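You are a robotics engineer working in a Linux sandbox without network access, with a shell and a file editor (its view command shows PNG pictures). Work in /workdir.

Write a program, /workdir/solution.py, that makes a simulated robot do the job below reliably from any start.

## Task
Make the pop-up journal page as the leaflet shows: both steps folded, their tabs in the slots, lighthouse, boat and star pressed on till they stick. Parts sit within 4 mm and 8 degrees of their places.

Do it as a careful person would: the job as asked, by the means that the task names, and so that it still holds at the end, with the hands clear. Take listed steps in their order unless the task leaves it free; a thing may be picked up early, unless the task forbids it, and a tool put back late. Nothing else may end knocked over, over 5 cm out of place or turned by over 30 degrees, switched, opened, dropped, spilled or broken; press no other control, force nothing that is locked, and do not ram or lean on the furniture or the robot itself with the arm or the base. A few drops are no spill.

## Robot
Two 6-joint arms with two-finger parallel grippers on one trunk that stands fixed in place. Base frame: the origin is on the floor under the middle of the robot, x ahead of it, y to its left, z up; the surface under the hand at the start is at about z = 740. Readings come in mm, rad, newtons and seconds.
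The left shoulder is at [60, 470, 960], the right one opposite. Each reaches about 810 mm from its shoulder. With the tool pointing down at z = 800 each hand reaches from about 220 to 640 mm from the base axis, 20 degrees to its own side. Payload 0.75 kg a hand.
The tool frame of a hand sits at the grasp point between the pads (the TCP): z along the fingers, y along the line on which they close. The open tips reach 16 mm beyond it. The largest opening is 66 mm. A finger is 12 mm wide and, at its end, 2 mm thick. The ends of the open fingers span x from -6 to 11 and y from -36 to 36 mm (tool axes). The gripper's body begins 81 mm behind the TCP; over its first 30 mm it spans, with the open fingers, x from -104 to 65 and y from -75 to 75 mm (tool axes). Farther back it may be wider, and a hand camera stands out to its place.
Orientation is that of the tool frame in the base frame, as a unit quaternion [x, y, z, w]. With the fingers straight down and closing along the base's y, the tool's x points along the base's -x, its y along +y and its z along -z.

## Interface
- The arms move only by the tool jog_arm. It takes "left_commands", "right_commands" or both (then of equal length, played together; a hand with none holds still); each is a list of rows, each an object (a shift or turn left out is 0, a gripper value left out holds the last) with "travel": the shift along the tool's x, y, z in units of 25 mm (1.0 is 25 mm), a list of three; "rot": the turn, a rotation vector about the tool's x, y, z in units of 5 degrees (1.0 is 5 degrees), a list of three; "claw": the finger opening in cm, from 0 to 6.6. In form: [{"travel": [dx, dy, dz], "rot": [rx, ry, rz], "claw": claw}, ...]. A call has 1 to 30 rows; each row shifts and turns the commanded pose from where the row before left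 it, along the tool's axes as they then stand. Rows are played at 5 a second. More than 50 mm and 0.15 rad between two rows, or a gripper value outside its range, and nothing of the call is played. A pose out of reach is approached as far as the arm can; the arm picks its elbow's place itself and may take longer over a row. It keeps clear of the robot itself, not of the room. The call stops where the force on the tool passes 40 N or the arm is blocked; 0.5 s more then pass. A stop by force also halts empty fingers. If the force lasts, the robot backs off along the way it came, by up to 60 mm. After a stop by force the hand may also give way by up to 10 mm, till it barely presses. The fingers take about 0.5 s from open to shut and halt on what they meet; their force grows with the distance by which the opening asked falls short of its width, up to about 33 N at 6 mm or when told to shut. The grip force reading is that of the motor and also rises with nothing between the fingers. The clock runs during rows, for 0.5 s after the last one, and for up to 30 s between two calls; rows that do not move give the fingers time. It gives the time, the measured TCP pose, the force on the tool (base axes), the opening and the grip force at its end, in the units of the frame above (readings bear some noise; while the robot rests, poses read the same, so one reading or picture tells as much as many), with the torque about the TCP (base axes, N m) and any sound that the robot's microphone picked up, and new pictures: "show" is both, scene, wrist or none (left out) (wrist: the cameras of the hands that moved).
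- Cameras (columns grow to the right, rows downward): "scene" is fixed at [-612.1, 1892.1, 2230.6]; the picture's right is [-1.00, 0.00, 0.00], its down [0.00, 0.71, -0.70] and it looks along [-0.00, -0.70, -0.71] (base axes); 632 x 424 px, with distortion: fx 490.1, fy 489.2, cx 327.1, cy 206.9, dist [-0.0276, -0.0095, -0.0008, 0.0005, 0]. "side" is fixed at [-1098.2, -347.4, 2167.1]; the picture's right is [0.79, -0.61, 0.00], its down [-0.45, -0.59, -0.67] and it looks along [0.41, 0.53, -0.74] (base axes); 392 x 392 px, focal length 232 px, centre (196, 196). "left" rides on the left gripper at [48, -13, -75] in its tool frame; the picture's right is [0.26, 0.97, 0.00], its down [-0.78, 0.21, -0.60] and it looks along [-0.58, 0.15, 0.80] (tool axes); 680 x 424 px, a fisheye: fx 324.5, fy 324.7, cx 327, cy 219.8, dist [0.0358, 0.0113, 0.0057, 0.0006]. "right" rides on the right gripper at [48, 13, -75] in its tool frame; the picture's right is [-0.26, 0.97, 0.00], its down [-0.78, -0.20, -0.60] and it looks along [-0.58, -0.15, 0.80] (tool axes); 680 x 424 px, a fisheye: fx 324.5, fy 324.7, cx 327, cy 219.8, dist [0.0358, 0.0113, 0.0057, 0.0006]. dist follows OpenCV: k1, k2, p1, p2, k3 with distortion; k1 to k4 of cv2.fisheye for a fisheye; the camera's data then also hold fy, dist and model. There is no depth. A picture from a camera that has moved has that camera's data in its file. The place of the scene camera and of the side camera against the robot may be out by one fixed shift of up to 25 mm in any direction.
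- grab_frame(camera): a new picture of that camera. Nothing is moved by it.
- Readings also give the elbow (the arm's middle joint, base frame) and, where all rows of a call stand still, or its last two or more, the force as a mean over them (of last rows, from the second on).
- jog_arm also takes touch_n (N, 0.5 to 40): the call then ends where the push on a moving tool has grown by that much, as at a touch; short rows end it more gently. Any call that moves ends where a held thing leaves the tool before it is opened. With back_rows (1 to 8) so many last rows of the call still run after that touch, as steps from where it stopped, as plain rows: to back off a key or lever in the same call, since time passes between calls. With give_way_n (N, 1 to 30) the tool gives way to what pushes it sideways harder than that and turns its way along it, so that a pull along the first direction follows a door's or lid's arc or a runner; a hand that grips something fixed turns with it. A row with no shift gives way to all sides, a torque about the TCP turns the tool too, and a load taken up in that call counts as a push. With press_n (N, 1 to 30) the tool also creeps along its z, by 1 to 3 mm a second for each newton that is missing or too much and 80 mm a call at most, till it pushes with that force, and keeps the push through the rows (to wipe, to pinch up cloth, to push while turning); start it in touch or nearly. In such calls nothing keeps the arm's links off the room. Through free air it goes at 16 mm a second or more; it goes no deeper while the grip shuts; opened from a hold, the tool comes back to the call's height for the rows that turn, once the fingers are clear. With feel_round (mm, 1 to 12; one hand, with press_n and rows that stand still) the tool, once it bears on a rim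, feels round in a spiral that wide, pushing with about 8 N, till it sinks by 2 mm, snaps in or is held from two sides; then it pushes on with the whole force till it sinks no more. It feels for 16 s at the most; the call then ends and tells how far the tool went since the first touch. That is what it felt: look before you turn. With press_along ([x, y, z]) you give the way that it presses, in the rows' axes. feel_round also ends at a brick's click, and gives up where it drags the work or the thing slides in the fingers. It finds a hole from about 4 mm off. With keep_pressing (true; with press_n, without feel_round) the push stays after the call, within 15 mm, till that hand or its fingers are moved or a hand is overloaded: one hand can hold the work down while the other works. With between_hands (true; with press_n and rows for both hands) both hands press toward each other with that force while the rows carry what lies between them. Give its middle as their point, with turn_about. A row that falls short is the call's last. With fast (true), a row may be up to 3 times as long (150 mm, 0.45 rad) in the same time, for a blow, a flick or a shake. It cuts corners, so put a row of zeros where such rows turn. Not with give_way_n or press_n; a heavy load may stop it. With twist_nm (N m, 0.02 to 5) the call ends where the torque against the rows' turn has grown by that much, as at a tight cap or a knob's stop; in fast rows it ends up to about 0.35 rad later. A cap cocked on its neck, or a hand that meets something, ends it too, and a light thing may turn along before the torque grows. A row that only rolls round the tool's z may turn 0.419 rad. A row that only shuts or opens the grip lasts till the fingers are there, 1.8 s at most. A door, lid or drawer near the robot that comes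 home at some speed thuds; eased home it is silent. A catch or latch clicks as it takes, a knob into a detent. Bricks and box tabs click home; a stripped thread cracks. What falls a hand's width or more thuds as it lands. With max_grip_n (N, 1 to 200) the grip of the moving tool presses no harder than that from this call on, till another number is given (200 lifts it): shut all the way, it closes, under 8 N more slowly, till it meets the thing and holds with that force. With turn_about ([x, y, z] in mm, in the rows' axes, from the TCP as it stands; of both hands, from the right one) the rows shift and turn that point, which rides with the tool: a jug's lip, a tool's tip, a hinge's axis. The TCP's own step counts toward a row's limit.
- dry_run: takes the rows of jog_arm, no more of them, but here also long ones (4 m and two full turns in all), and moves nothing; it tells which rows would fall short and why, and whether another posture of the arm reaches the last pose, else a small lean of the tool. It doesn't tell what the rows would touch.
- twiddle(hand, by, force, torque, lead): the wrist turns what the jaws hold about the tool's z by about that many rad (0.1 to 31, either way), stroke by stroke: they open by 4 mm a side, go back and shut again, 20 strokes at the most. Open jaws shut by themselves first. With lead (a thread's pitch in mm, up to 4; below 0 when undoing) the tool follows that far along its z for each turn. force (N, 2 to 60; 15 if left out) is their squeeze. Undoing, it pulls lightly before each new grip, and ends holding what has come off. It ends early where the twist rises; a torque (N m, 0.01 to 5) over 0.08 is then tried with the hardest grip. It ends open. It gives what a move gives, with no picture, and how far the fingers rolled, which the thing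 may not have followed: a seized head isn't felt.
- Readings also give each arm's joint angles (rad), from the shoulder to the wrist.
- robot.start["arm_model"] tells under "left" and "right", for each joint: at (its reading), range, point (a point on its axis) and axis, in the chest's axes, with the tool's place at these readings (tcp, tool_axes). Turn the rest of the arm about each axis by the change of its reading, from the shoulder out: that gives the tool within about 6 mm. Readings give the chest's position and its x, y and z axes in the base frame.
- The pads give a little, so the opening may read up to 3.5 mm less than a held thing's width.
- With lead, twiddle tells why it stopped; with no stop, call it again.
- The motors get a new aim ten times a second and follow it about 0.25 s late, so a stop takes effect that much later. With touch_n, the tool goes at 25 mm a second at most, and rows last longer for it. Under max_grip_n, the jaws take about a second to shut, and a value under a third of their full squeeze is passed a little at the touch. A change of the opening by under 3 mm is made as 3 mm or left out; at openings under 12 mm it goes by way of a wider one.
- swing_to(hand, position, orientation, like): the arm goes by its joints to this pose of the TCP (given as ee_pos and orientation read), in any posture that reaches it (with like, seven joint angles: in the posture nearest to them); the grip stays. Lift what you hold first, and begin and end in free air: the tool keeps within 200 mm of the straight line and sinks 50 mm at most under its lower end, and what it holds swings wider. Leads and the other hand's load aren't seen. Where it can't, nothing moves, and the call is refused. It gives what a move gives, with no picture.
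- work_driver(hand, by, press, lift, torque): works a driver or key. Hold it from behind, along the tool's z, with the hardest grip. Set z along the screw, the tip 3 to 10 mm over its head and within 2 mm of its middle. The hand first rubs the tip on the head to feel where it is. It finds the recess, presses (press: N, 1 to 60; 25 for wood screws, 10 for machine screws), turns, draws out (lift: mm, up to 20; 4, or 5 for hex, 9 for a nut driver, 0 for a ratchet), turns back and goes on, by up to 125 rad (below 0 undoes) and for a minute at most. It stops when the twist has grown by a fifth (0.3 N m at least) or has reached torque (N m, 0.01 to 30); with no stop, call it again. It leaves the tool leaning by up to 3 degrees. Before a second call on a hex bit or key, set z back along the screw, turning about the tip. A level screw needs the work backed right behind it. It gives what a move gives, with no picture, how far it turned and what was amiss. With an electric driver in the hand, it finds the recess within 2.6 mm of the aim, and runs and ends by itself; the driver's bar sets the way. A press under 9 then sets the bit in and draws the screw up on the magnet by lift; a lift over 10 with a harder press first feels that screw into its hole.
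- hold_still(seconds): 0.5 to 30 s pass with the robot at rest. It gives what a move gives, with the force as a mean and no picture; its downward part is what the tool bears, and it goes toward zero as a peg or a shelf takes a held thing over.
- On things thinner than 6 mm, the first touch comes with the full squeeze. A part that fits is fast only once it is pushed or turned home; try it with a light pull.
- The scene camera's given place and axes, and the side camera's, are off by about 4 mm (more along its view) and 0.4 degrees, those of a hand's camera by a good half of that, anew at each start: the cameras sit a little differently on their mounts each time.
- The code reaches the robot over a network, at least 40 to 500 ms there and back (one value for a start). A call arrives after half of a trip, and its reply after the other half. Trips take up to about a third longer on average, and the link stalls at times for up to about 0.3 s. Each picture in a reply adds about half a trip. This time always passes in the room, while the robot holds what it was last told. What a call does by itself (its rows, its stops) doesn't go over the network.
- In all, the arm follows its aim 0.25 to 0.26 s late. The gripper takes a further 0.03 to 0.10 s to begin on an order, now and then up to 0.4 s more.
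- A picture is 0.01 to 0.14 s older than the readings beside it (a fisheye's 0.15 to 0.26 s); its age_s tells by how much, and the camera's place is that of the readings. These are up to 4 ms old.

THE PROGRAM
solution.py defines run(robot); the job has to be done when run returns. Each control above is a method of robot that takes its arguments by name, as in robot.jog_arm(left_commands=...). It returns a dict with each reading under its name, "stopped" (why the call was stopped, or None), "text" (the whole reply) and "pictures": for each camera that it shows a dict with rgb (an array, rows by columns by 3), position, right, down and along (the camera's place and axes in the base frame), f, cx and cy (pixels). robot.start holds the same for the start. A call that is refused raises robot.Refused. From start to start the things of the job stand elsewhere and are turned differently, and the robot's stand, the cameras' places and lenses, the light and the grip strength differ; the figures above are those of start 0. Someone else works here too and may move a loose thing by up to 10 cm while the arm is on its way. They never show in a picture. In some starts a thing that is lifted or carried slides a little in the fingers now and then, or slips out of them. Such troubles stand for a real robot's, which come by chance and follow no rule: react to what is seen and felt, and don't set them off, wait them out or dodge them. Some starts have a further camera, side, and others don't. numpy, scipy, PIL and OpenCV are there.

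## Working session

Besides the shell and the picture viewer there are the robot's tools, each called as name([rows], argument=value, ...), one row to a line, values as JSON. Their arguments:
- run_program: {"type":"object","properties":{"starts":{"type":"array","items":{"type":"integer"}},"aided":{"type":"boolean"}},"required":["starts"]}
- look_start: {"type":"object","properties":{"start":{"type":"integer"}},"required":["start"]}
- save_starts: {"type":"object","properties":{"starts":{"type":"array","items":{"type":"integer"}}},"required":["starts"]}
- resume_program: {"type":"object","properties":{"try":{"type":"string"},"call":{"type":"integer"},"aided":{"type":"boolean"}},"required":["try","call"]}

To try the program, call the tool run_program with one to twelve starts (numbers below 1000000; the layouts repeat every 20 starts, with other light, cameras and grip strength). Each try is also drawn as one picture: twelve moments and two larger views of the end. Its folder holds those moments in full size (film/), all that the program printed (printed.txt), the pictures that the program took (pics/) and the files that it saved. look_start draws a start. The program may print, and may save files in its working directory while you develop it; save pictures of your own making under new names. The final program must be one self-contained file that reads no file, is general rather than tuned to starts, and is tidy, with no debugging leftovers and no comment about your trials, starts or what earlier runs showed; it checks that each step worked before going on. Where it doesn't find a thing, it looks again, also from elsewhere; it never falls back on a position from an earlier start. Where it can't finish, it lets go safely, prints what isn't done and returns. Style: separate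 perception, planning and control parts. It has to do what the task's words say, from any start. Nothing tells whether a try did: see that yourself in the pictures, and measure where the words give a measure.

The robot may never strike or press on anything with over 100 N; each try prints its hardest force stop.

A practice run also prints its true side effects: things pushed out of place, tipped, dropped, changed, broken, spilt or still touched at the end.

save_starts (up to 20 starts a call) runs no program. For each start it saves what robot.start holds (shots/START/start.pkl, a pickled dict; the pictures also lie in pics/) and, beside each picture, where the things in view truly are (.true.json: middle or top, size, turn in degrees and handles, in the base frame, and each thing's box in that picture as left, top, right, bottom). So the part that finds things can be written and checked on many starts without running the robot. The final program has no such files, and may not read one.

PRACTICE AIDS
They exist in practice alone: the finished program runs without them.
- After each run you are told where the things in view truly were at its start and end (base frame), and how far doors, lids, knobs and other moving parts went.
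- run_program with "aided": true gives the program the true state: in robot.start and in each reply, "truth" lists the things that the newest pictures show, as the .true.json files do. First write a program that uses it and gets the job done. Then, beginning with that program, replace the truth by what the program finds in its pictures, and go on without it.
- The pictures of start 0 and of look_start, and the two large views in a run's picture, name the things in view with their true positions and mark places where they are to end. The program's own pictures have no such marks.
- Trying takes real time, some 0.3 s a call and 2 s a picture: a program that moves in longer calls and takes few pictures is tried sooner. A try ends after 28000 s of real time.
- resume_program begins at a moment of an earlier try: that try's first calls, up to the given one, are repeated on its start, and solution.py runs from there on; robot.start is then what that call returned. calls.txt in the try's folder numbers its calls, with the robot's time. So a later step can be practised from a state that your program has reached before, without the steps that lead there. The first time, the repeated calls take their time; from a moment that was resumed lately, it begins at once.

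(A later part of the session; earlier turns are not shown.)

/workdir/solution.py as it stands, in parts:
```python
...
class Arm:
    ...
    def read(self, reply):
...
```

run_program(starts=[106,139,75,111,29,17], aided=true)

```text
start 106: the program ran to its end; ended at 921 s after 421 calls; force stops 0; side effects: none; picture: runs/078_start106/film.png
truly, at the start (base frame, mm): gummed lighthouse cutout middle [352.0, 200.0, 796.0], turned -90.0 degrees; gummed boat cutout middle [350.0, -240.0, 783.0], turned -90.0 degrees; gummed paper star middle [450.0, 200.0, 779.0], turned -90.0 degrees; pop-up page low step back middle [391.0, -72.0, 750.0], turned to 0.1 degrees (shut 90.0, open 0.0); pop-up page middle [302.0, -20.0, 750.0], turned -90.0 degrees; pop-up page low step top middle [436.0, -72.0, 750.0], turned to 0.0 degrees (shut 90.0, open 0.0); pop-up project board middle [380.0, -20.0, 759.0], turned -90.0 degrees; pop-up page low step face middle [481.0, -72.0, 750.0], turned to 0.0 degrees (shut 90.0, open 0.0); pop-up page tall step back middle [398.0, 38.0, 750.0], turned to 0.1 degrees (shut 90.0, open 0.0); pop-up page tall step top middle [443.0, 38.0, 750.0], turned to 0.0 degrees (shut 90.0, open 0.0); pop-up page tall step face middle [488.0, 38.0, 750.0], turned to 0.0 degrees (shut 90.0, open 0.0); pop-up leaflet middle [655.0, -20.0, 873.0], turned -90.0 degrees
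truly, at the end (base frame, mm): gummed lighthouse cutout middle [336.0, 44.0, 798.0], turned -91.0 degrees; gummed boat cutout middle [322.0, -66.0, 786.0], turned -91.0 degrees; gummed paper star middle [277.0, 50.0, 752.0], turned -91.0 degrees; pop-up page tall step top middle [357.0, 45.0, 802.0], turned to 88.0 degrees (shut 90.0, open 0.0); pop-up page tall step face middle [339.0, 45.0, 777.0], turned to 92.6 degrees (shut 90.0, open 0.0); pop-up page tall step back middle [377.0, 44.0, 776.0], turned to 91.2 degrees (shut 90.0, open 0.0); pop-up page low step top middle [350.0, -65.0, 788.0], turned to 91.5 degrees (shut 90.0, open 0.0); pop-up page low step face middle [324.0, -65.0, 770.0], turned to 89.9 degrees (shut 90.0, open 0.0); pop-up page low step back middle [376.0, -66.0, 769.0], turned to 88.3 degrees (shut 90.0, open 0.0); cotton cloth middle [548.0, 519.0, 759.0], its own corners [[620.0, 631.0, 755.0], [523.0, 595.0, 741.0], [414.0, 587.0, 741.0], [594.0, 413.0, 741.0]], 31% lying open; pop-up page middle [306.0, -12.0, 750.0], turned -91.0 degrees; pop-up project board middle [383.0, -19.0, 759.0], turned -90.0 degrees
truly, parts that move: pop-up page low step back turns from 90 (shut) to 0 (open) degrees: 0.1 at the start, 0 to 90 on the way, 88.3 at the end; pop-up page low step top turns from 90 (shut) to 0 (open) degrees: 0 at the start, 0 to 110.3 on the way, 91.5 at the end; pop-up page low step face turns from 90 (shut) to 0 (open) degrees: 0 at the start, 0 to 97.6 on the way, 89.9 at the end; pop-up page tall step back turns from 90 (shut) to 0 (open) degrees: 0.1 at the start, 0 to 133.3 on the way, 91.2 at the end; pop-up page tall step top turns from 90 (shut) to 0 (open) degrees: 0 at the start, 0 to 106.8 on the way, 88 at the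 end; pop-up page tall step face turns from 90 (shut) to 0 (open) degrees: 0 at the start, 0 to 95.2 on the way, 92.6 at the end
The lighthouse sits 1.0 mm and 1.5 degrees off its place.
The boat sits 1.5 mm and 0.5 degrees off its place.
The star sits 0.5 mm and 0.2 degrees off its place.
The page is done.

start 139: the program ran to its end; ended at 873 s after 427 calls; force stops 0; side effects: none; picture: runs/078_start139/film.png
truly, at the start (base frame, mm): gummed lighthouse cutout middle [402.0, 250.0, 796.0], turned -90.0 degrees; gummed boat cutout middle [400.0, -190.0, 783.0], turned -90.0 degrees; gummed paper star middle [500.0, 250.0, 779.0], turned -90.0 degrees; pop-up page middle [352.0, 30.0, 750.0], turned -90.0 degrees; pop-up page low step back middle [441.0, -22.0, 750.0], turned to 0.1 degrees (shut 90.0, open 0.0); pop-up page low step top middle [486.0, -22.0, 750.0], turned to 0.0 degrees (shut 90.0, open 0.0); pop-up project board middle [430.0, 30.0, 759.0], turned -90.0 degrees; pop-up page low step face middle [531.0, -22.0, 750.0], turned to 0.0 degrees (shut 90.0, open 0.0); pop-up page tall step back middle [448.0, 88.0, 750.0], turned to 0.1 degrees (shut 90.0, open 0.0); pop-up page tall step top middle [493.0, 88.0, 750.0], turned to 0.0 degrees (shut 90.0, open 0.0); pop-up page tall step face middle [538.0, 88.0, 750.0], turned to 0.0 degrees (shut 90.0, open 0.0); cotton cloth middle [598.0, 569.0, 759.0], its own corners [[669.0, 681.0, 755.0], [573.0, 645.0, 741.0], [464.0, 637.0, 741.0], [644.0, 463.0, 741.0]], 31% lying open
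truly, at the end (base frame, mm): gummed lighthouse cutout middle [385.0, 94.0, 798.0], turned -90.0 degrees; gummed boat cutout middle [371.0, -16.0, 785.0], turned -90.0 degrees; gummed paper star middle [322.0, 98.0, 752.0], turned -91.0 degrees; pop-up page tall step top middle [406.0, 94.0, 802.0], turned to 92.0 degrees (shut 90.0, open 0.0); pop-up page tall step face middle [386.0, 94.0, 776.0], turned to 88.6 degrees (shut 90.0, open 0.0); pop-up page tall step back middle [424.0, 94.0, 776.0], turned to 87.9 degrees (shut 90.0, open 0.0); pop-up page low step top middle [399.0, -16.0, 788.0], turned to 93.3 degrees (shut 90.0, open 0.0); pop-up page low step face middle [373.0, -16.0, 769.0], turned to 88.0 degrees (shut 90.0, open 0.0); pop-up page low step back middle [424.0, -16.0, 769.0], turned to 86.7 degrees (shut 90.0, open 0.0); cotton cloth middle [598.0, 569.0, 759.0], its own corners [[669.0, 681.0, 755.0], [573.0, 645.0, 741.0], [464.0, 637.0, 741.0], [644.0, 463.0, 741.0]], 31% lying open; pop-up page middle [353.0, 36.0, 750.0], turned -90.0 degrees; pop-up project board middle [432.0, 30.0, 759.0], turned -90.0 degrees
truly, parts that move: pop-up page low step back turns from 90 (shut) to 0 (open) degrees: 0.1 at the start, 0 to 87.3 on the way, 86.7 at the end; pop-up page low step top turns from 90 (shut) to 0 (open) degrees: 0 at the start, 0 to 112.1 on the way, 93.3 at the end; pop-up page low step face turns from 90 (shut) to 0 (open) degrees: 0 at the start, 0 to 98.5 on the way, 88 at the end; pop-up page tall step back turns from 90 (shut) to 0 (open) degrees: 0.1 at the start, 0 to 132.8 on the way, 87.9 at the end; pop-up page tall step top turns from 90 (shut) to 0 (open) degrees: 0 at the start, 0 to 108.8 on the way, 92 at the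 end; pop-up page tall step face turns from 90 (shut) to 0 (open) degrees: 0 at the start, 0 to 96.9 on the way, 88.6 at the end
The lighthouse sits 1.9 mm and 1.6 degrees off its place.
The boat sits 1.8 mm and 1.9 degrees off its place.
The star sits 1.2 mm and 0.8 degrees off its place.
The page is done.

start 75: the program ran to its end; ended at 967 s after 430 calls; force stops 0; side effects: none; picture: runs/078_start75/film.png
truly, at the start (base frame, mm): gummed lighthouse cutout middle [352.0, 200.0, 796.0], turned -90.0 degrees; gummed boat cutout middle [350.0, -240.0, 783.0], turned -90.0 degrees; gummed paper star middle [450.0, 200.0, 779.0], turned -90.0 degrees; pop-up page middle [302.0, -20.0, 750.0], turned -90.0 degrees; pop-up page low step back middle [391.0, -72.0, 750.0], turned to 0.1 degrees (shut 90.0, open 0.0); pop-up project board middle [380.0, -20.0, 759.0], turned -90.0 degrees; pop-up page tall step back middle [398.0, 38.0, 750.0], turned to 0.1 degrees (shut 90.0, open 0.0); pop-up page low step top middle [436.0, -72.0, 750.0], turned to 0.0 degrees (shut 90.0, open 0.0); pop-up page tall step top middle [443.0, 38.0, 750.0], turned to 0.0 degrees (shut 90.0, open 0.0); pop-up page low step face middle [481.0, -72.0, 750.0], turned to 0.0 degrees (shut 90.0, open 0.0); pop-up page tall step face middle [488.0, 38.0, 750.0], turned to 0.0 degrees (shut 90.0, open 0.0)
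truly, at the end (base frame, mm): gummed lighthouse cutout middle [338.0, 41.0, 798.0], turned -91.0 degrees; gummed boat cutout middle [325.0, -69.0, 785.0], turned -91.0 degrees; gummed paper star middle [280.0, 47.0, 751.0], turned -91.0 degrees; pop-up page tall step top middle [359.0, 42.0, 802.0], turned to 89.6 degrees (shut 90.0, open 0.0); pop-up page tall step face middle [340.0, 42.0, 777.0], turned to 91.0 degrees (shut 90.0, open 0.0); pop-up page tall step back middle [378.0, 41.0, 776.0], turned to 89.7 degrees (shut 90.0, open 0.0); pop-up page low step top middle [353.0, -68.0, 788.0], turned to 94.0 degrees (shut 90.0, open 0.0); pop-up page low step face middle [326.0, -68.0, 770.0], turned to 87.3 degrees (shut 90.0, open 0.0); pop-up page low step back middle [378.0, -69.0, 769.0], turned to 85.6 degrees (shut 90.0, open 0.0); cotton cloth middle [548.0, 519.0, 759.0], its own corners [[620.0, 631.0, 755.0], [523.0, 595.0, 741.0], [414.0, 587.0, 741.0], [594.0, 413.0, 741.0]], 31% lying open; pop-up page middle [307.0, -16.0, 750.0], turned -91.0 degrees; pop-up project board middle [382.0, -20.0, 759.0], turned -90.0 degrees
truly, parts that move: pop-up page low step back turns from 90 (shut) to 0 (open) degrees: 0.1 at the start, 0 to 88 on the way, 85.6 at the end; pop-up page tall step back turns from 90 (shut) to 0 (open) degrees: 0.1 at the start, 0 to 135 on the way, 89.7 at the end; pop-up page low step top turns from 90 (shut) to 0 (open) degrees: 0 at the start, 0 to 111.6 on the way, 94 at the end; pop-up page tall step top turns from 90 (shut) to 0 (open) degrees: 0 at the start, 0 to 109.6 on the way, 89.6 at the end; pop-up page low step face turns from 90 (shut) to 0 (open) degrees: 0 at the start, 0 to 97.7 on the way, 87.3 at the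 end; pop-up page tall step face turns from 90 (shut) to 0 (open) degrees: 0 at the start, 0 to 97.9 on the way, 91 at the end
The lighthouse sits 1.2 mm and 0.2 degrees off its place.
The boat sits 2.7 mm and 3.0 degrees off its place.
The star sits 2.5 mm and 0.6 degrees off its place.
The page is done.

start 111: the program ran to its end; ended at 864 s after 423 calls; force stops 0; side effects: none; picture: runs/078_start111/film.png
truly, at the start (base frame, mm): gummed lighthouse cutout middle [352.0, 250.0, 796.0], turned -90.0 degrees; gummed boat cutout middle [350.0, -190.0, 783.0], turned -90.0 degrees; gummed paper star middle [450.0, 250.0, 779.0], turned -90.0 degrees; pop-up page tall step back middle [398.0, 88.0, 750.0], turned to 0.1 degrees (shut 90.0, open 0.0); pop-up page tall step top middle [443.0, 88.0, 750.0], turned to 0.0 degrees (shut 90.0, open 0.0); pop-up page middle [302.0, 30.0, 750.0], turned -90.0 degrees; pop-up page tall step face middle [488.0, 88.0, 750.0], turned to 0.0 degrees (shut 90.0, open 0.0); pop-up page low step back middle [391.0, -22.0, 750.0], turned to 0.1 degrees (shut 90.0, open 0.0); pop-up project board middle [380.0, 30.0, 759.0], turned -90.0 degrees; pop-up page low step top middle [436.0, -22.0, 750.0], turned to 0.0 degrees (shut 90.0, open 0.0); pop-up page low step face middle [481.0, -22.0, 750.0], turned to 0.0 degrees (shut 90.0, open 0.0); pop-up leaflet middle [662.0, 49.0, 873.0], turned -89.0 degrees; cotton cloth middle [548.0, 569.0, 759.0], its own corners [[620.0, 681.0, 755.0], [523.0, 645.0, 741.0], [414.0, 637.0, 741.0], [594.0, 463.0, 741.0]], 31% lying open
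truly, at the end (base frame, mm): gummed lighthouse cutout middle [337.0, 96.0, 798.0], turned -89.0 degrees; gummed boat cutout middle [327.0, -14.0, 785.0], turned -89.0 degrees; gummed paper star middle [277.0, 99.0, 751.0], turned -89.0 degrees; pop-up page tall step top middle [358.0, 97.0, 802.0], turned to 89.9 degrees (shut 90.0, open 0.0); pop-up page tall step face middle [339.0, 97.0, 776.0], turned to 90.8 degrees (shut 90.0, open 0.0); pop-up page tall step back middle [377.0, 98.0, 776.0], turned to 90.1 degrees (shut 90.0, open 0.0); pop-up page low step top middle [354.0, -13.0, 788.0], turned to 90.4 degrees (shut 90.0, open 0.0); pop-up page low step face middle [329.0, -13.0, 770.0], turned to 90.9 degrees (shut 90.0, open 0.0); pop-up page low step back middle [380.0, -12.0, 769.0], turned to 89.1 degrees (shut 90.0, open 0.0); cotton cloth middle [548.0, 569.0, 759.0], its own corners [[620.0, 681.0, 755.0], [523.0, 645.0, 741.0], [414.0, 637.0, 741.0], [594.0, 463.0, 741.0]], 31% lying open; pop-up page middle [309.0, 38.0, 750.0], turned -89.0 degrees; pop-up project board middle [383.0, 30.0, 759.0], turned -90.0 degrees
truly, parts that move: pop-up page tall step back turns from 90 (shut) to 0 (open) degrees: 0.1 at the start, -0 to 133 on the way, 90.1 at the end; pop-up page tall step top turns from 90 (shut) to 0 (open) degrees: 0 at the start, 0 to 110.7 on the way, 89.9 at the end; pop-up page tall step face turns from 90 (shut) to 0 (open) degrees: 0 at the start, 0 to 94.5 on the way, 90.8 at the end; pop-up page low step back turns from 90 (shut) to 0 (open) degrees: 0.1 at the start, 0 to 90.1 on the way, 89.1 at the end; pop-up page low step top turns from 90 (shut) to 0 (open) degrees: 0 at the start, 0 to 111.1 on the way, 90.4 at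 the end; pop-up page low step face turns from 90 (shut) to 0 (open) degrees: 0 at the start, 0 to 100.1 on the way, 90.9 at the end
The lighthouse sits 1.0 mm and 0.7 degrees off its place.
The boat sits 0.6 mm and 0.4 degrees off its place.
The star sits 0.2 mm and 0.3 degrees off its place.
The page is done.

start 29: the program ran to its end; ended at 975 s after 452 calls; force stops 0; side effects: none; picture: runs/078_start29/film.png
truly, at the start (base frame, mm): gummed lighthouse cutout middle [302.0, 150.0, 796.0], turned -90.0 degrees; gummed boat cutout middle [300.0, -290.0, 783.0], turned -90.0 degrees; gummed paper star middle [400.0, 150.0, 779.0], turned -90.0 degrees; pop-up page tall step top middle [393.0, -12.0, 750.0], turned to 0.0 degrees (shut 90.0, open 0.0); pop-up page tall step back middle [348.0, -12.0, 750.0], turned to 0.1 degrees (shut 90.0, open 0.0); pop-up page tall step face middle [438.0, -12.0, 750.0], turned to 0.0 degrees (shut 90.0, open 0.0); pop-up page low step back middle [341.0, -122.0, 750.0], turned to 0.1 degrees (shut 90.0, open 0.0); pop-up page low step top middle [386.0, -122.0, 750.0], turned to 0.0 degrees (shut 90.0, open 0.0); pop-up project board middle [330.0, -70.0, 759.0], turned -90.0 degrees; pop-up page middle [252.0, -70.0, 750.0], turned -90.0 degrees; pop-up page low step face middle [431.0, -122.0, 750.0], turned to 0.0 degrees (shut 90.0, open 0.0); pop-up leaflet middle [608.0, -64.0, 873.0], turned -90.0 degrees; cotton cloth middle [498.0, 469.0, 759.0], its own corners [[569.0, 581.0, 755.0], [473.0, 545.0, 741.0], [364.0, 537.0, 741.0], [544.0, 363.0, 741.0]], 31% lying open
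truly, at the end (base frame, mm): gummed lighthouse cutout middle [328.0, -9.0, 799.0], turned -91.0 degrees; gummed boat cutout middle [314.0, -117.0, 785.0], turned -91.0 degrees; gummed paper star middle [269.0, -2.0, 752.0], turned -91.0 degrees; pop-up page tall step top middle [349.0, -7.0, 802.0], turned to 89.2 degrees (shut 90.0, open 0.0); pop-up page tall step face middle [331.0, -7.0, 777.0], turned to 91.4 degrees (shut 90.0, open 0.0); pop-up page tall step back middle [368.0, -8.0, 776.0], turned to 90.2 degrees (shut 90.0, open 0.0); pop-up page low step top middle [342.0, -117.0, 788.0], turned to 91.7 degrees (shut 90.0, open 0.0); pop-up page low step face middle [316.0, -117.0, 770.0], turned to 89.6 degrees (shut 90.0, open 0.0); pop-up page low step back middle [368.0, -118.0, 769.0], turned to 88.1 degrees (shut 90.0, open 0.0); cotton cloth middle [498.0, 469.0, 759.0], its own corners [[569.0, 581.0, 755.0], [473.0, 545.0, 741.0], [364.0, 537.0, 741.0], [544.0, 363.0, 741.0]], 31% lying open; pop-up page middle [298.0, -65.0, 750.0], turned -91.0 degrees; pop-up project board middle [332.0, -70.0, 759.0], turned -90.0 degrees
truly, parts that move: pop-up page tall step top turns from 90 (shut) to 0 (open) degrees: 0 at the start, 0 to 111.5 on the way, 89.2 at the end; pop-up page tall step back turns from 90 (shut) to 0 (open) degrees: 0.1 at the start, 0 to 134 on the way, 90.2 at the end; pop-up page tall step face turns from 90 (shut) to 0 (open) degrees: 0 at the start, 0 to 95.6 on the way, 91.4 at the end; pop-up page low step back turns from 90 (shut) to 0 (open) degrees: 0.1 at the start, 0 to 89.2 on the way, 88.1 at the end; pop-up page low step top turns from 90 (shut) to 0 (open) degrees: 0 at the start, -0.1 to 112.7 on the way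, 91.7 at the end; pop-up page low step face turns from 90 (shut) to 0 (open) degrees: 0 at the start, 0 to 98 on the way, 89.6 at the end
The lighthouse sits 1.4 mm and 0.5 degrees off its place.
The boat sits 0.8 mm and 0.6 degrees off its place.
The star sits 1.0 mm and 0.2 degrees off its place.
The page is done.

start 17: the program ran to its end; ended at 858 s after 449 calls; force stops 0; side effects: none; picture: runs/078_start17/film.png
truly, at the start (base frame, mm): gummed lighthouse cutout middle [302.0, 250.0, 796.0], turned -90.0 degrees; gummed boat cutout middle [300.0, -190.0, 783.0], turned -90.0 degrees; gummed paper star middle [400.0, 250.0, 779.0], turned -90.0 degrees; pop-up page low step back middle [341.0, -22.0, 750.0], turned to 0.1 degrees (shut 90.0, open 0.0); pop-up page low step top middle [386.0, -22.0, 750.0], turned to 0.0 degrees (shut 90.0, open 0.0); pop-up page low step face middle [431.0, -22.0, 750.0], turned to 0.0 degrees (shut 90.0, open 0.0); pop-up project board middle [330.0, 30.0, 759.0], turned -90.0 degrees; pop-up page middle [252.0, 30.0, 750.0], turned -90.0 degrees; pop-up page tall step back middle [348.0, 88.0, 750.0], turned to 0.1 degrees (shut 90.0, open 0.0); pop-up page tall step top middle [393.0, 88.0, 750.0], turned to 0.0 degrees (shut 90.0, open 0.0); pop-up page tall step face middle [438.0, 88.0, 750.0], turned to 0.0 degrees (shut 90.0, open 0.0); pop-up leaflet middle [608.0, 13.0, 873.0], turned -89.0 degrees
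truly, at the end (base frame, mm): gummed lighthouse cutout middle [336.0, 94.0, 798.0], turned -88.0 degrees; gummed boat cutout middle [326.0, -17.0, 785.0], turned -88.0 degrees; gummed paper star middle [275.0, 95.0, 752.0], turned -88.0 degrees; pop-up page tall step top middle [357.0, 95.0, 802.0], turned to 90.9 degrees (shut 90.0, open 0.0); pop-up page tall step face middle [338.0, 94.0, 776.0], turned to 89.7 degrees (shut 90.0, open 0.0); pop-up page tall step back middle [376.0, 96.0, 776.0], turned to 89.1 degrees (shut 90.0, open 0.0); pop-up page low step top middle [354.0, -15.0, 788.0], turned to 90.8 degrees (shut 90.0, open 0.0); pop-up page low step face middle [329.0, -16.0, 769.0], turned to 90.5 degrees (shut 90.0, open 0.0); pop-up page low step back middle [380.0, -14.0, 769.0], turned to 89.3 degrees (shut 90.0, open 0.0); cotton cloth middle [498.0, 569.0, 759.0], its own corners [[570.0, 681.0, 755.0], [473.0, 645.0, 741.0], [364.0, 637.0, 741.0], [544.0, 463.0, 741.0]], 31% lying open; pop-up page middle [308.0, 35.0, 750.0], turned -88.0 degrees; pop-up project board middle [332.0, 30.0, 759.0], turned -90.0 degrees
truly, parts that move: pop-up page low step back turns from 90 (shut) to 0 (open) degrees: 0.1 at the start, 0 to 92.4 on the way, 89.3 at the end; pop-up page low step top turns from 90 (shut) to 0 (open) degrees: 0 at the start, -0.1 to 109.8 on the way, 90.8 at the end; pop-up page low step face turns from 90 (shut) to 0 (open) degrees: 0 at the start, 0 to 98.5 on the way, 90.5 at the end; pop-up page tall step back turns from 90 (shut) to 0 (open) degrees: 0.1 at the start, 0 to 134.6 on the way, 89.1 at the end; pop-up page tall step top turns from 90 (shut) to 0 (open) degrees: 0 at the start, 0 to 110.4 on the way, 90.9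 at the end; pop-up page tall step face turns from 90 (shut) to 0 (open) degrees: 0 at the start, 0 to 94.8 on the way, 89.7 at the end
The lighthouse sits 0.7 mm and 0.3 degrees off its place.
The boat sits 1.0 mm and 0.6 degrees off its place.
The star sits 0.6 mm and 0.4 degrees off its place.
The page is done.
```

```bash
cd /workdir && dev/d.sh 078 2>&1 | head -80; cat src/[a-g]_*.py | awk 'length>120'; cat src/[a-g]_*.py | wc -l
```

```text
106 tall tuck_in 90/1.9 92/-1.6 91/-1.3 | stands 91/-1.3 | press_h 91/-1.3 | press_d 91/-1.3 91/-1.4 92/-2.2 | let_up 92/-2.2 92/-2.1 | stands 92/-2.1 | stand_c 92/-1.9 92/-1.8 | press_c 92/-1.9 92/-1.8 91/-1.6 91/-1.5
106 low tuck_in 89/3.6 87/-0.9 87/-1.0 87/-0.9 | stands 87/-0.9 | press_h 87/-0.9 | press_d 87/-0.9 88/-2.2 | let_up 88/-2.2 | stands 88/-2.2 88/-2.1 | stand_c 88/-1.7 | press_c 88/-2.1 88/-2.2 88/-1.9 88/-1.8
111 tall tuck_in 88/-0.0 88/-0.8 88/-0.9 89/-1.7 | stands 89/-1.7 | press_h 89/-1.7 | press_d 89/-1.7 90/-2.1 90/-2.2 | let_up 90/-2.2 | stands 90/-2.2 90/-2.1 | stand_c 90/-2.0 90/-1.9 | press_c 90/-1.9 90/-2.2 90/-2.1
111 low tuck_in 90/3.2 89/-1.3 89/-1.2 | stands 89/-1.2 | press_h 89/-1.2 | press_d 89/-1.2 89/-1.5 90/-2.2 | let_up 90/-2.2 | stands 90/-2.2 | stand_c 90/-1.8 | press_c 90/-1.7 89/-1.6 89/-1.7 89/-1.6
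139 tall tuck_in 84/-0.5 84/-0.8 84/-1.1 86/-2.1 | stands 86/-2.1 | press_h 86/-2.1 86/-2.0 | press_d 86/-2.0 86/-2.1 86/-2.2 | let_up 86/-2.2 86/-2.1 | stands 86/-2.1 | stand_c 86/-1.9 | press_c 87/-2.2 87/-2.1 88/-2.2 88/-2.1
139 low tuck_in 85/7.5 84/-0.9 84/-1.0 | stands 84/-1.0 | press_h 84/-1.0 | press_d 84/-1.0 84/-0.9 86/-2.2 | let_up 86/-2.2 86/-2.1 | stands 86/-2.0 | stand_c 85/-1.8 | press_c 86/-2.2 86/-2.1 87/-2.2 87/-2.1
17 tall tuck_in 87/-0.6 86/-0.8 87/-1.3 89/-2.1 | stands 89/-2.0 | press_h 89/-2.0 | press_d 89/-2.0 89/-2.2 | let_up 89/-2.1 | stands 89/-2.1 | draw_pa 89/-2.1 | stand_c 89/-1.9 | press_c 89/-1.9 89/-2.3 89/-2.2
17 low tuck_in 88/1.8 87/-1.0 87/-0.9 | stands 87/-0.9 | press_h 87/-0.9 | press_d 87/-0.9 88/-2.1 | let_up 88/-2.1 | stands 88/-2.1 | draw_pa 88/-2.1 | stand_c 88/-1.8 | press_c 88/-1.8 89/-2.0 89/-2.2
29 tall tuck_in 90/2.4 91/-1.6 91/-1.4 90/-1.3 | stands 90/-1.3 | press_h 90/-1.3 | press_d 90/-1.3 91/-1.4 92/-2.1 | let_up 92/-2.1 | stands 92/-2.1 | draw_pa 92/-2.1 | stand_c 91/-1.9 | press_c 91/-1.9 91/-1.8 90/-1.7 90/-1.6
29 low tuck_in 89/2.1 87/-1.6 87/-1.5 | stands 87/-1.5 | press_h 87/-1.5 | press_d 87/-1.5 87/-1.8 88/-2.2 | let_up 88/-2.2 | stands 88/-2.2 88/-2.1 | draw_pa 88/-2.1 | stand_c 88/-1.8 | press_c 88/-1.7 88/-2.2 88/-1.9
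75 tall tuck_in 90/4.9 90/-1.0 90/-1.1 | stands 90/-1.1 | press_h 90/-1.1 | press_d 90/-1.1 90/-1.2 91/-2.2 | let_up 91/-2.2 91/-2.1 | stands 91/-2.1 | stand_c 91/-1.9 | press_c 90/-1.9 90/-1.8 90/-1.7 90/-1.6
75 low tuck_in 84/6.4 83/-1.1 83/-1.2 83/-1.1 | stands 83/-1.1 | press_h 83/-1.1 | press_d 83/-1.1 83/-1.4 84/-2.2 | let_up 84/-2.2 84/-2.1 | stands 84/-2.1 | stand_c 84/-1.7 | press_c 84/-1.7 84/-2.1 86/-1.9
1786
```

```bash
cd /workdir && cat src/f_job.py src/g_run.py
```

```text
# ======================================================================================
# The job
# ======================================================================================

FULL_GRIP = 200.0               # the limit that lifts the limit on the grip
LEAST_ROOM = 6.0                # between a hand and the robot's body
SEEN = 0.6                      # share of an outline that must lie on edges for the thing to count as seen
ASKEW_OPENING = 8.5             # the most that a card lying askew between the fingers keeps them apart
MOST_MISS, MOST_TURN = 4.0, 8.0     # mm and degrees that a part may sit off its place


class Job:
    def __init__(self, robot):
        self.robot = robot
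        self.flat = list(STEPS)         # the steps whose strips still lie flat
        self.leans = {}                 # by how much each folded step's face leans back
        self.taken = {}                 # for an arm that carries a part, the pose at which it took it
        kit = self.first_glance()
        self.arms = {side: Arm(robot, hand, kit) for side, hand in ((1, "left"), (-1, "right"))}
        for side, arm in self.arms.items():
            arm.partner = self.arms[-side]

    def first_glance(self):
        """Roughly where the page lies in the base frame, or else the middle of the hands' reach."""
        support, kit = 100, Pose((330, 0, TABLE_Z))
        for hand in ("left", "right"):
            picture = Picture(self.robot.start["pictures"][hand])
            picture.pose = picture.read_pose.shifted((0, 0, -TABLE_Z))
            fit = locate(picture, self.flat)
            if fit.support > support:
                support, kit = fit.support, flattened(picture.read_pose @ fit.pose.inverse()).shifted(TABLE_Z * Z)
        return kit

    # ---- getting about

    def rise(self, arm, z=TRAVEL_Z):
        here = arm.aim
        if here.p[2] < z - 1:
            arm.move(here.shifted((0, 0, z - here.p[2])), free=True)

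    def travel(self, arm, pose, z=TRAVEL_Z, **options):
        """Up, across at height z and straight down to a pose."""
        self.rise(arm, z)
        arm.swing(pose.shifted((0, 0, max(0.0, z - pose.p[2]))), **options)
        if pose.p[2] < z:
            arm.move(pose, free=True)

    def park(self, arm):
        self.travel(arm, arm.page.inverse() @ park_pose(arm.side), opening=FULL_OPENING)

    def survey(self, arm):
        """Looks for the page from above, from one place after another."""
        for pose in survey_poses(arm.side):
            if arm.posture(pose) is not None:
                self.travel(arm, pose)
                picture = arm.look(self.flat, least_support=80)
                if picture.shows_page:
                    return picture
        raise Trouble("the page is not to be seen")

    def view(self, arm, pose, z=TRAVEL_Z, **options):
        """A picture from a pose by the page.  If the page has been moved, the hand finds it and follows it."""
        self.travel(arm, pose, z, **options)
        picture = arm.look(self.flat)
        if not picture.shows_page:
            self.survey(arm)
        if np.linalg.norm(arm.aim.p - pose.p) > 10:
            arm.partner.expect_page(arm.calibration.kit())
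            self.travel(arm, pose, z)
            picture = arm.look(self.flat)
        return picture

    def calibrate(self):
        """Each arm learns from pictures of the page and of its fingers where its fingertips truly are."""
        for arm in self.arms.values():
            arm.restart()
        self.park(self.arms[1])
        for arm in (self.arms[-1], self.arms[1]):
            arm.find_fingers(self.survey(arm))
            for pose in calibration_poses(arm.side):
                if arm.posture(pose) is not None:
                    arm.swing(pose)
                    arm.find_fingers(arm.look(self.flat, slid=0.0))
            arm.home = arm.calibration.kit()
            arm.partner.expect_page(arm.home)
            self.park(arm)

    # ---- the page

    def press_down(self, arm, pose, force):
        arm.move(pose.shifted((0, 0, 8)), speed=60, free=True)
        arm.settle(2.0, tries=3)
        arm.move(pose, speed=15)
        arm.follow([arm.goal] * 3, push=-force * Z)

    def let_up(self, arm):
        arm.follow([arm.goal] * 3)
        arm.move(arm.aim.shifted(15 * Z), speed=20)

    def hold(self, arm, pose):
        """Holds the page down with the shut fingertips, at a pose or as near to it as the robot's body allows."""
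        self.view(arm, pose.shifted((0, 25 * arm.side, 70)), opening=FULL_OPENING)
        arm.grip(0, FULL_GRIP)
        self.press_down(arm, pose.shifted(max(0.0, LEAST_ROOM - arm.room(pose, HOLD_FORCE)) * X), HOLD_FORCE)

    def unhold(self, arm):
        self.let_up(arm)
        self.park(arm)

    def draw_page(self, step, distance):
        """Takes the page by a folded step and slides it away from the robot's body."""
        arm, grip = self.arms[step.side], step_grip(step)
        self.travel(arm, grip.shifted((0.6 * step.height + 8) * Z), z=100, opening=FULL_OPENING)
        arm.settle(1.5)
        arm.move(grip, speed=30)
        arm.grip(0, 12)
        arm.wait(5)
        start = arm.tip.p
        arm.move(grip.shifted(distance * X), speed=15, push=0.7 * X)
        arm.follow([arm.goal])
        arm.grip(FULL_OPENING)
        slid = flattened(Pose(arm.tip.p - start))
        arm.move(arm.aim.shifted(70 * Z), speed=30)
        for each in self.arms.values():
            each.calibration.move_kit(slid)
        self.view(arm, step_view(step), z=85, opening=FULL_OPENING)

    def make_room(self, step, uses):
        """Draws the page by a step till the hands have room for these uses: (side, pose, downward force)."""
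        for _ in range(2):
            room = min(self.arms[side].room(pose, force) for side, pose, force in uses)
            if room < LEAST_ROOM - 2:
                self.draw_page(step, LEAST_ROOM - room)

    # ---- folding

    def feel_for_end(self, step):
        """Slides the far finger along the mat against the strip's end and tells where it comes to rest."""
        arm, end = self.arms[step.side], step.flat_end
        arm.move(flick_pose(step, end + 6, MAT_Z), speed=10, push=(0, 0, -3))
        arm.move(flick_pose(step, end - 2, MAT_Z), speed=10, push=(-1.6, 0, -2))
        return arm.tip.apply((TIP_HALF, step.side * FULL_OPENING / 2, 0))

    def bend_up(self, step):
        """Drags the strip's end up by friction, first a little for a better hold, then till it stays bent."""
        arm, end = self.arms[step.side], step.flat_end
        arm.move(flick_pose(step, end + 7, 40), flick_pose(step, end + 7, 4), free=True)
        poses = lifting_poses(step, self.feel_for_end(step), [(0, 0, 0), (1.5, 1.5, 1)])
        arm.move(poses[0], push=(-1.7, 0, -1))
        arm.move(poses[1], speed=10, push=(-1.7, 0, 0))
        arm.move(poses[1].shifted((7, 0, -2)), speed=10)
        poses = lifting_poses(step, self.feel_for_end(step), LIFTING)
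        arm.move(poses[0], push=(-1.7, 0, -1))
        arm.move(*poses[1:3], speed=20, push=(-1.7, 0, 0))
        arm.move(*poses[3:], speed=40, push=(-1.2, 0, 0))
        arm.move(flick_pose(step, end + 7, 55), speed=30)

    def raise_strip(self, step):
        """Gets a finger under the strip, raises it and pinches its face panel."""
        arm, end = self.arms[step.side], step.flat_end
        self.view(arm, flick_pose(step, end - 30, 70, 20), opening=FULL_OPENING, max_grip_n=FULL_GRIP)
        self.flat.remove(step)
        for _ in range(7):
            self.bend_up(step)
            arm.move(flick_pose(step, end + 7, 1.5, 20), free=True)
            arm.move(*raising_poses(step), speed=30)
            arm.move(pinch_pose(step, step.raised), speed=20, spin=15, opening=16, evenly=True)
            arm.grip(0)
            arm.wait(2)
            if arm.holds_card:
                return
            arm.move(flick_pose(step, end - 65, 135, 20), flick_pose(step, end - 10, 95, 20), opening=FULL_OPENING)
            arm.look(self.flat)
        raise Trouble("the strip keeps slipping away")

    def crease(self, step):
        """Leads the pinched face panel round so that each of the three creases is bent in turn."""
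        arm, folds = self.arms[step.side], step.raised
        for target in CREASING:
            arm.move(*creasing_poses(step, folds, target), speed=60, spin=40)
            folds = target
        arm.grip(50)
        arm.move(pinch_pose(step, folds, 40), speed=40)

    def view_step(self, step):
        return self.view(self.arms[step.side], step_view(step), z=130, opening=FULL_OPENING)

    def push_over(self, step):
        """Pushes the back panel upright, and on beyond that while it springs back.  Tells the angle that it keeps."""
        arm = self.arms[step.side]
        for angle in (88, 132, 140):
            poses = push_over_poses(step, angle)
            clear = poses[2].shifted(30 * X)
            arm.move(poses[0].shifted(110 * Z), opening=0, free=True)
            arm.move(poses[0], free=True)
            arm.move(*poses[1:], speed=30)
            arm.move(*poses[-2:1:-1], clear, speed=40)
            arm.move(clear.shifted((10, 0, 100)), opening=FULL_OPENING, free=True)
            (back, _, _), _ = see_step(self.view_step(step), step, *CREASED)
            if back > LEAST_BACK:
                return back
        raise Trouble("the strip's back panel keeps springing back")

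    def tuck_in(self, step, back):
        """Comes down astride the strip, shuts it into a box, pushes its tab down into the slot and squeezes it square.

        The fingers rise as they shut, to keep the tab off the page, and further if it holds them apart.
        """
        arm, shut = self.arms[step.side], step.depth + 3.5
        above, *way = tucking_poses(step, back)
        self.travel(arm, above, z=130)
        arm.move(*way, speed=20)
        arm.clicks = 0
        arm.move(astride(step, HINGE_X + 0.5, step.tuck_z[2], shut), speed=15, opening=shut, evenly=True)
        if arm.opening > shut + 1:
            arm.move(arm.aim.shifted(5 * Z), speed=10)
        for k in range(10):
            if arm.clicks or arm.opening > shut + 2.5:
                break
            arm.move(astride(step, HINGE_X + 0.5 + 0.8 * k, max(5.0, step.tuck_z[3] - k), shut), speed=10)
        if arm.clicks:
            arm.move(astride(step, HINGE_X, max(5.0, min(step.tuck_z[3], arm.aim.p[2] - 2)), step.depth), speed=10)
            arm.grip(0, 15)
            arm.wait(3)
        arm.grip(FULL_OPENING, FULL_GRIP)
        arm.move(arm.aim.shifted(90 * Z), speed=40)

    def stands(self, step):
        """Whether a step is seen to stand by itself.  Notes how far it leans."""
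        (back, _, _), share = see_step(self.view_step(step), step, *LATCHED)
        self.leans[step] = 90 - back
        return share > SEEN

    def press_home(self, step):
        """Presses on a step's top to sink its tab all the way."""
        arm, pose = self.arms[step.side], over_tab(step, self.leans[step])
        self.travel(arm, pose.shifted(25 * Z), z=85, opening=0)
        self.press_down(arm, pose, TAB_FORCE)
        self.let_up(arm)

    def latch(self, step, back):
        """Tucks the tab in and presses it home, till it stays there."""
        for _ in range(6):
            self.tuck_in(step, back)
            if self.stands(step):
                self.press_home(step)
                if self.stands(step):
                    return
            (back, _, _), _ = see_step(self.view_step(step), step, *SPRUNG)
            if back < LEAST_BACK:
                back = self.push_over(step)
        raise Trouble("the tab does not stay in its slot")

    def fold(self, step):
        holder = self.arms[-step.side]
        self.hold(holder, folding_hold(step))
        self.raise_strip(step)
        self.crease(step)
        self.latch(step, self.push_over(step))
        self.unhold(holder)
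        self.make_room(step, uses_after(step))
        self.park(self.arms[step.side])

    # ---- the parts

    def find(self, arm, part):
        """Where a part waits.  If it isn't where the board keeps it, it is looked for from further off."""
        home = guess = arm.page.inverse() @ Pose(part.home)
        for lookout in [None] + lookouts(home):
            if lookout is not None:
                if arm.posture(lookout) is None:
                    continue
                self.travel(arm, lookout)
                guess, share = see_waiting(arm.snap(), part, home, 50)
                if share < SEEN or arm.posture(part_view(guess)) is None:
                    continue
            self.travel(arm, part_view(guess), opening=FULL_OPENING)
            pose, share = see_waiting(arm.snap(), part, guess, 6)
            if share > SEEN:
                return pose
        raise Trouble(f"the {part.name} is not to be seen")

    def take_cutout(self, part, cutout):
        """Pinches a cutout near its top and lifts it.  Tells the fingertips' pose in its frame, if it came along."""
        arm, grip = self.arms[part.step.side], cutout_grip(part)
        self.travel(arm, cutout @ grip.shifted(35 * Z), z=125, opening=30)
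        arm.settle(2.0, tries=3)
        arm.move(cutout @ grip, speed=40, free=True)
        arm.settle()
        sideways = (cutout.inverse() @ arm.tip).p[1]
        arm.grip(0, 20)
        arm.wait(5)
        self.taken[arm], height = arm.aim, (cutout.inverse() @ arm.tip).p[2]
        arm.move(arm.aim.shifted(25 * Z), speed=25)
        return Pose((0, sideways, height), grip.R) if arm.holds_card else None

    def aim_cutout(self, part, grip):
        """Brings a held cutout in front of its place and tells how it truly sits in the fingers."""
        arm, lean = self.arms[part.step.side], self.leans[part.step]
        self.view(arm, cutout_landing(part, lean, 10, 55).shifted(45 * arm.side * Y) @ grip, z=part.grip_z + 55)
        arm.move(cutout_landing(part, lean, 10, 30) @ grip, free=True)
        hover = cutout_landing(part, lean, 2, 7)
        for _ in range(3):
            arm.move(hover @ grip, speed=30, free=True)
            arm.settle(1.5)
            cutout, share = see_held_cutout(arm.snap(), part, arm.tip @ grip.inverse())
            if not arm.holds_card:
                raise Trouble(f"the {part.name} has slipped out of the fingers")
            if share > 0.5:
                grip = cutout.inverse() @ arm.tip
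                if np.abs(cutout.p - hover.p).max() < 2.5:
                    break
        return grip

    def stand_cutout(self, part, grip):
        """Stands a held cutout in front of its step, shifts it sideways into line and lets it lean on the step."""
        arm, lean = self.arms[part.step.side], self.leans[part.step]
        arm.move(cutout_landing(part, lean, 0, 3.5) @ grip, speed=15, free=True)
        arm.settle(1.2, (0.7, 0.7, 0.5), tries=4)
        landed = cutout_landing(part, lean, 0, -0.5) @ grip
        arm.move(landed, speed=10)
        for _ in range(4):
            arm.wait(2)
            miss = (arm.tip.p - landed.p) * (0.5, 0.8, 0)
            if np.linalg.norm(miss) < 0.8:
                break
            arm.move(arm.aim.shifted(-miss), speed=5)
        clear = Pose(arm.aim.p + (4, 0, -5), cutout_grip(part).R)
        self.shear_off(arm)
        arm.grip(30)
        arm.move(clear, speed=10, opening=40)
        arm.move(clear.shifted((3, 0, 45)), speed=30)

    def shear_off(self, arm):
        """Presses a part on its foot and slides the opened fingers down it, which frees them from its gum."""
        stand = arm.aim
        del self.taken[arm]
        arm.move(stand.shifted(-5 * Z), speed=10)
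        arm.move(stand.shifted(-8 * Z), speed=5, opening=8)
        if arm.tip.p[2] > stand.p[2] - 5:
            arm.move(stand.shifted(-12 * Z), speed=10)

    def view_cutout(self, part, guess):
        """Where a cutout stands on the page."""
        arm = self.arms[part.step.side]
        for shift in (0, 25):
            picture = self.view(arm, part_view(Pose(part.place)).shifted(shift * Y), z=115, opening=FULL_OPENING)
            cutout, share = see_cutout(picture, part, guess, (3, 4, 0.4, 1, 4, 3))
            if share > SEEN and np.linalg.norm(cutout.p - guess.p) < 15:
                return cutout
        raise Trouble(f"the {part.name} does not stand at its step")

    def place_cutout(self, part):
        """Leans a cutout on its step, anew if it has come to stand too far aside, and tells where it stands."""
        arm, cutout = self.arms[part.step.side], None
        for _ in range(4):
            grip = self.take_cutout(part, cutout or upright(part, self.find(arm, part)))
            if grip is None:
                del self.taken[arm]
                cutout = cutout and self.view_cutout(part, cutout)
                continue
            self.stand_cutout(part, self.aim_cutout(part, grip))
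            cutout = self.view_cutout(part, cutout_leaning(part, self.leans[part.step]))
            if abs(cutout.apply(part.middle)[1] - part.place[1]) < 2.5:
                break
        if cutout is None:
            raise Trouble(f"the fingers don't get hold of the {part.name}")
        return cutout

    def press_cutout(self, part, cutout, lean):
        """Squeezes a cutout and its step between the fingers, which also sets the step at the lean of the hand."""
        arm, step = self.arms[part.step.side], part.step
        self.hold(arm.partner, pressing_hold(step))
        cutout = self.view_cutout(part, cutout)
        self.travel(arm, round_cutout(part, cutout, part.grip_z + 35), z=115, opening=FULL_OPENING)
        arm.move(round_cutout(part, cutout, step.height + 8), speed=40, free=True)
        arm.settle(1.2, (1, 0.4, 0.3), tries=6)
        arm.move(round_cutout(part, cutout, step.height - 5), speed=15)
        for z, force in squeezes(step):
            arm.move(round_step(step, z, lean), speed=15)
            arm.grip(0, force)
            arm.wait(15)
            arm.grip(FULL_OPENING)
        arm.move(round_step(step, 100, lean), speed=30)
        self.unhold(arm.partner)

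    def mount_cutout(self, part):
        cutout, lean = self.place_cutout(part), 0.0
        for _ in range(3):
            self.press_cutout(part, cutout, lean)
            cutout = self.view_cutout(part, Pose(part.place))
            if part.sits(cutout, 0.7 * MOST_MISS, 0.5 * MOST_TURN):
                break
            lean -= 0.7 * math.degrees(cutout.R[0, 2])
        self.confirm(part, cutout)
        self.park(self.arms[part.step.side])

    def confirm(self, part, pose):
        miss, angle = part.errors(pose)
        print(f"The {part.name} sits {miss:.1f} mm and {angle:.1f} degrees off its place.")
        if not part.sits(pose, MOST_MISS, MOST_TURN):
            raise Trouble(f"the {part.name} is too far off its place")

    def take_star(self):
        """Pinches the point that juts out over the star's block and peels the star up off the block."""
        arm = self.arms[1]
        for _ in range(3):
            star = self.find(arm, STAR)
            self.travel(arm, star @ star_grip(25), z=130, opening=14)
            arm.settle()
            arm.move(star @ star_grip(), speed=20, free=True)
            arm.settle()
            arm.grip(0, 4)
            arm.wait(6)
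            if 0.15 < arm.opening < ASKEW_OPENING:
                arm.move(*[star @ star_tipped(degrees) for degrees in (10, 20, 32)], speed=15)
                arm.grip(0, 15)
                arm.wait(3)
            if arm.holds_card:
                self.taken[arm] = arm.aim
                arm.move(arm.aim.shifted(30 * Z), speed=30)
                return
            arm.move(star @ star_grip(25), speed=20, opening=14)
        raise Trouble("the fingers don't get hold of the star")

    def aim_star(self, grip, offset):
        """Brings the held star just over its place, as the other hand's camera sees it, and tells its grip."""
        arm, other = self.arms[1], self.arms[-1]
        hover = star_hover(5).shifted(offset)
        other.move(star_view(), opening=FULL_OPENING, free=True)
        for _ in range(4):
            star, share = see_star(other.look(self.flat), arm.tip @ grip.inverse(), (4, 4, 3, 4, 2, 4), (0, 4), 22)
            if share < 0.45 or not arm.holds_card:
                raise Trouble("the star is not in the fingers")
            grip = star.inverse() @ arm.tip
            miss, yaw = hover.apply(-STAR_POINT * Y) - star.apply(-STAR_POINT * Y), yaw_of(star)
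            if np.linalg.norm(miss) < 3 and abs(yaw) < 2.5:
                break
            arm.move(placed(about(Z, -yaw) @ star.R, -STAR_POINT * Y, hover.apply(-STAR_POINT * Y)) @ grip,
                     speed=20, free=True)
            arm.settle(1.5, tries=3)
        return grip, arm.tip.shifted(miss - 5 * Z)

    def lay_star(self):
        """Lays the star down from its far point on.  The other hand pins it while the fingers are drawn off its gum."""
        arm, other = self.arms[1], self.arms[-1]
        grip, offset = STAR_HANGS, vec(1, -1.5, 0)
        hover = star_hover(14) @ grip
        arm.move(hover.shifted((20, 145, 55)), hover.shifted(25 * Z), hover, free=True)
        self.view(other, star_view(), opening=FULL_OPENING)
        for tries_left in range(4, -1, -1):
            grip, touch = self.aim_star(grip, offset)
            poses = star_landing(touch)
            arm.move(*poses, speed=15)
            star, _ = see_star(other.look(self.flat), Pose(STAR.place), (4, 4, 0.3, 5, 2, 4), (20, 6), 11)
            miss = (star.p + Y - STAR.place) * (1, 1, 0)
            other.grip(0, FULL_GRIP)
            if np.linalg.norm(miss) < 2.2 and abs(yaw_of(star)) < 4 or not tries_left:
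                break
            offset -= 0.5 * miss
            self.press_down(other, star_pin().shifted((0, -35, -1)), 10)
            arm.move(*poses[::-1], poses[0].shifted((0, -15, 25)), speed=20)
            self.let_up(other)
            arm.move(poses[0].shifted(14 * Z), speed=20, free=True)
        other.move(star_pin().shifted(30 * Z))
        self.press_down(other, star_pin(), PIN_FORCE)
        other.wait(10)
        del self.taken[arm]
        arm.grip(10)
        arm.move(arm.aim.shifted(20 * Y), speed=15)
        arm.move(arm.aim.shifted((0, 20, 30)), speed=30)
        self.let_up(other)
        other.move(star_view())
        self.park(other)

    def view_star(self):
        """Where the star lies on the page."""
        above = star_press(Pose(STAR.place)).shifted(60 * Z)
        for shift in (0, 25):
            picture = self.view(self.arms[1], above.shifted(shift * Y), z=120, opening=FULL_OPENING)
            star, share = see_star(picture, Pose(STAR.place), (4, 4, 0.3, 0.5, 0.5, 5))
            if share > SEEN:
                return star
        raise Trouble("the star does not lie on its place")

    def press_star(self):
        arm, star = self.arms[1], self.view_star()
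        arm.grip(0, FULL_GRIP)
        for y in (0, 15, -15):
            self.press_down(arm, star_press(star, y), STAR_FORCE)
            arm.wait(10)
            self.let_up(arm)
        self.confirm(STAR, self.view_star())

    def mount_star(self):
        self.take_star()
        self.lay_star()
        self.press_star()

    # ---- the end

    def let_go(self, arm):
        """Ends any push, brings a carried part back to where it was taken, and moves the hand clear."""
        arm.follow([arm.goal] * 3)
        if arm in self.taken and arm.holds_card:
            self.travel(arm, self.taken[arm], z=130)
            self.shear_off(arm)
        arm.grip(min(FULL_OPENING, arm.opening + 20), FULL_GRIP)
        self.park(arm)


def run(robot):
    job = Job(robot)
    stages = [("finding the page", job.calibrate), ("the tall step", lambda: job.fold(TALL)),
              ("the low step", lambda: job.fold(LOW)), ("the lighthouse", lambda: job.mount_cutout(LIGHTHOUSE)),
              ("the boat", lambda: job.mount_cutout(BOAT)), ("the star", job.mount_star)]
    failures = (Trouble, robot.Refused, np.linalg.LinAlgError)
    try:
        while stages:
            stages[0][1]()
            stages.pop(0)
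        print("The page is done.")
    except failures as failure:
        print(f"Stopped: {failure}.  Not done: {', '.join(name for name, _ in stages)}.")
    for arm in job.arms.values():
        try:
            job.let_go(arm)
        except failures as failure:
            print(f"The {arm.hand} hand is not clear: {failure}.")
```

```bash
cd /workdir && rm -rf old/src8 && cp -r src old/src8 && cat src/[a-g]_*.py > solution.py && python -c "import ast;ast.parse(open('solution.py').read())" && grep -n "truth\|open(\|imwrite\|pickle\|np.save\|np.load" solution.py; md5sum solution.py
```

```text
a1cb48f0fbdc7b9649160d519fdba620  solution.py
```

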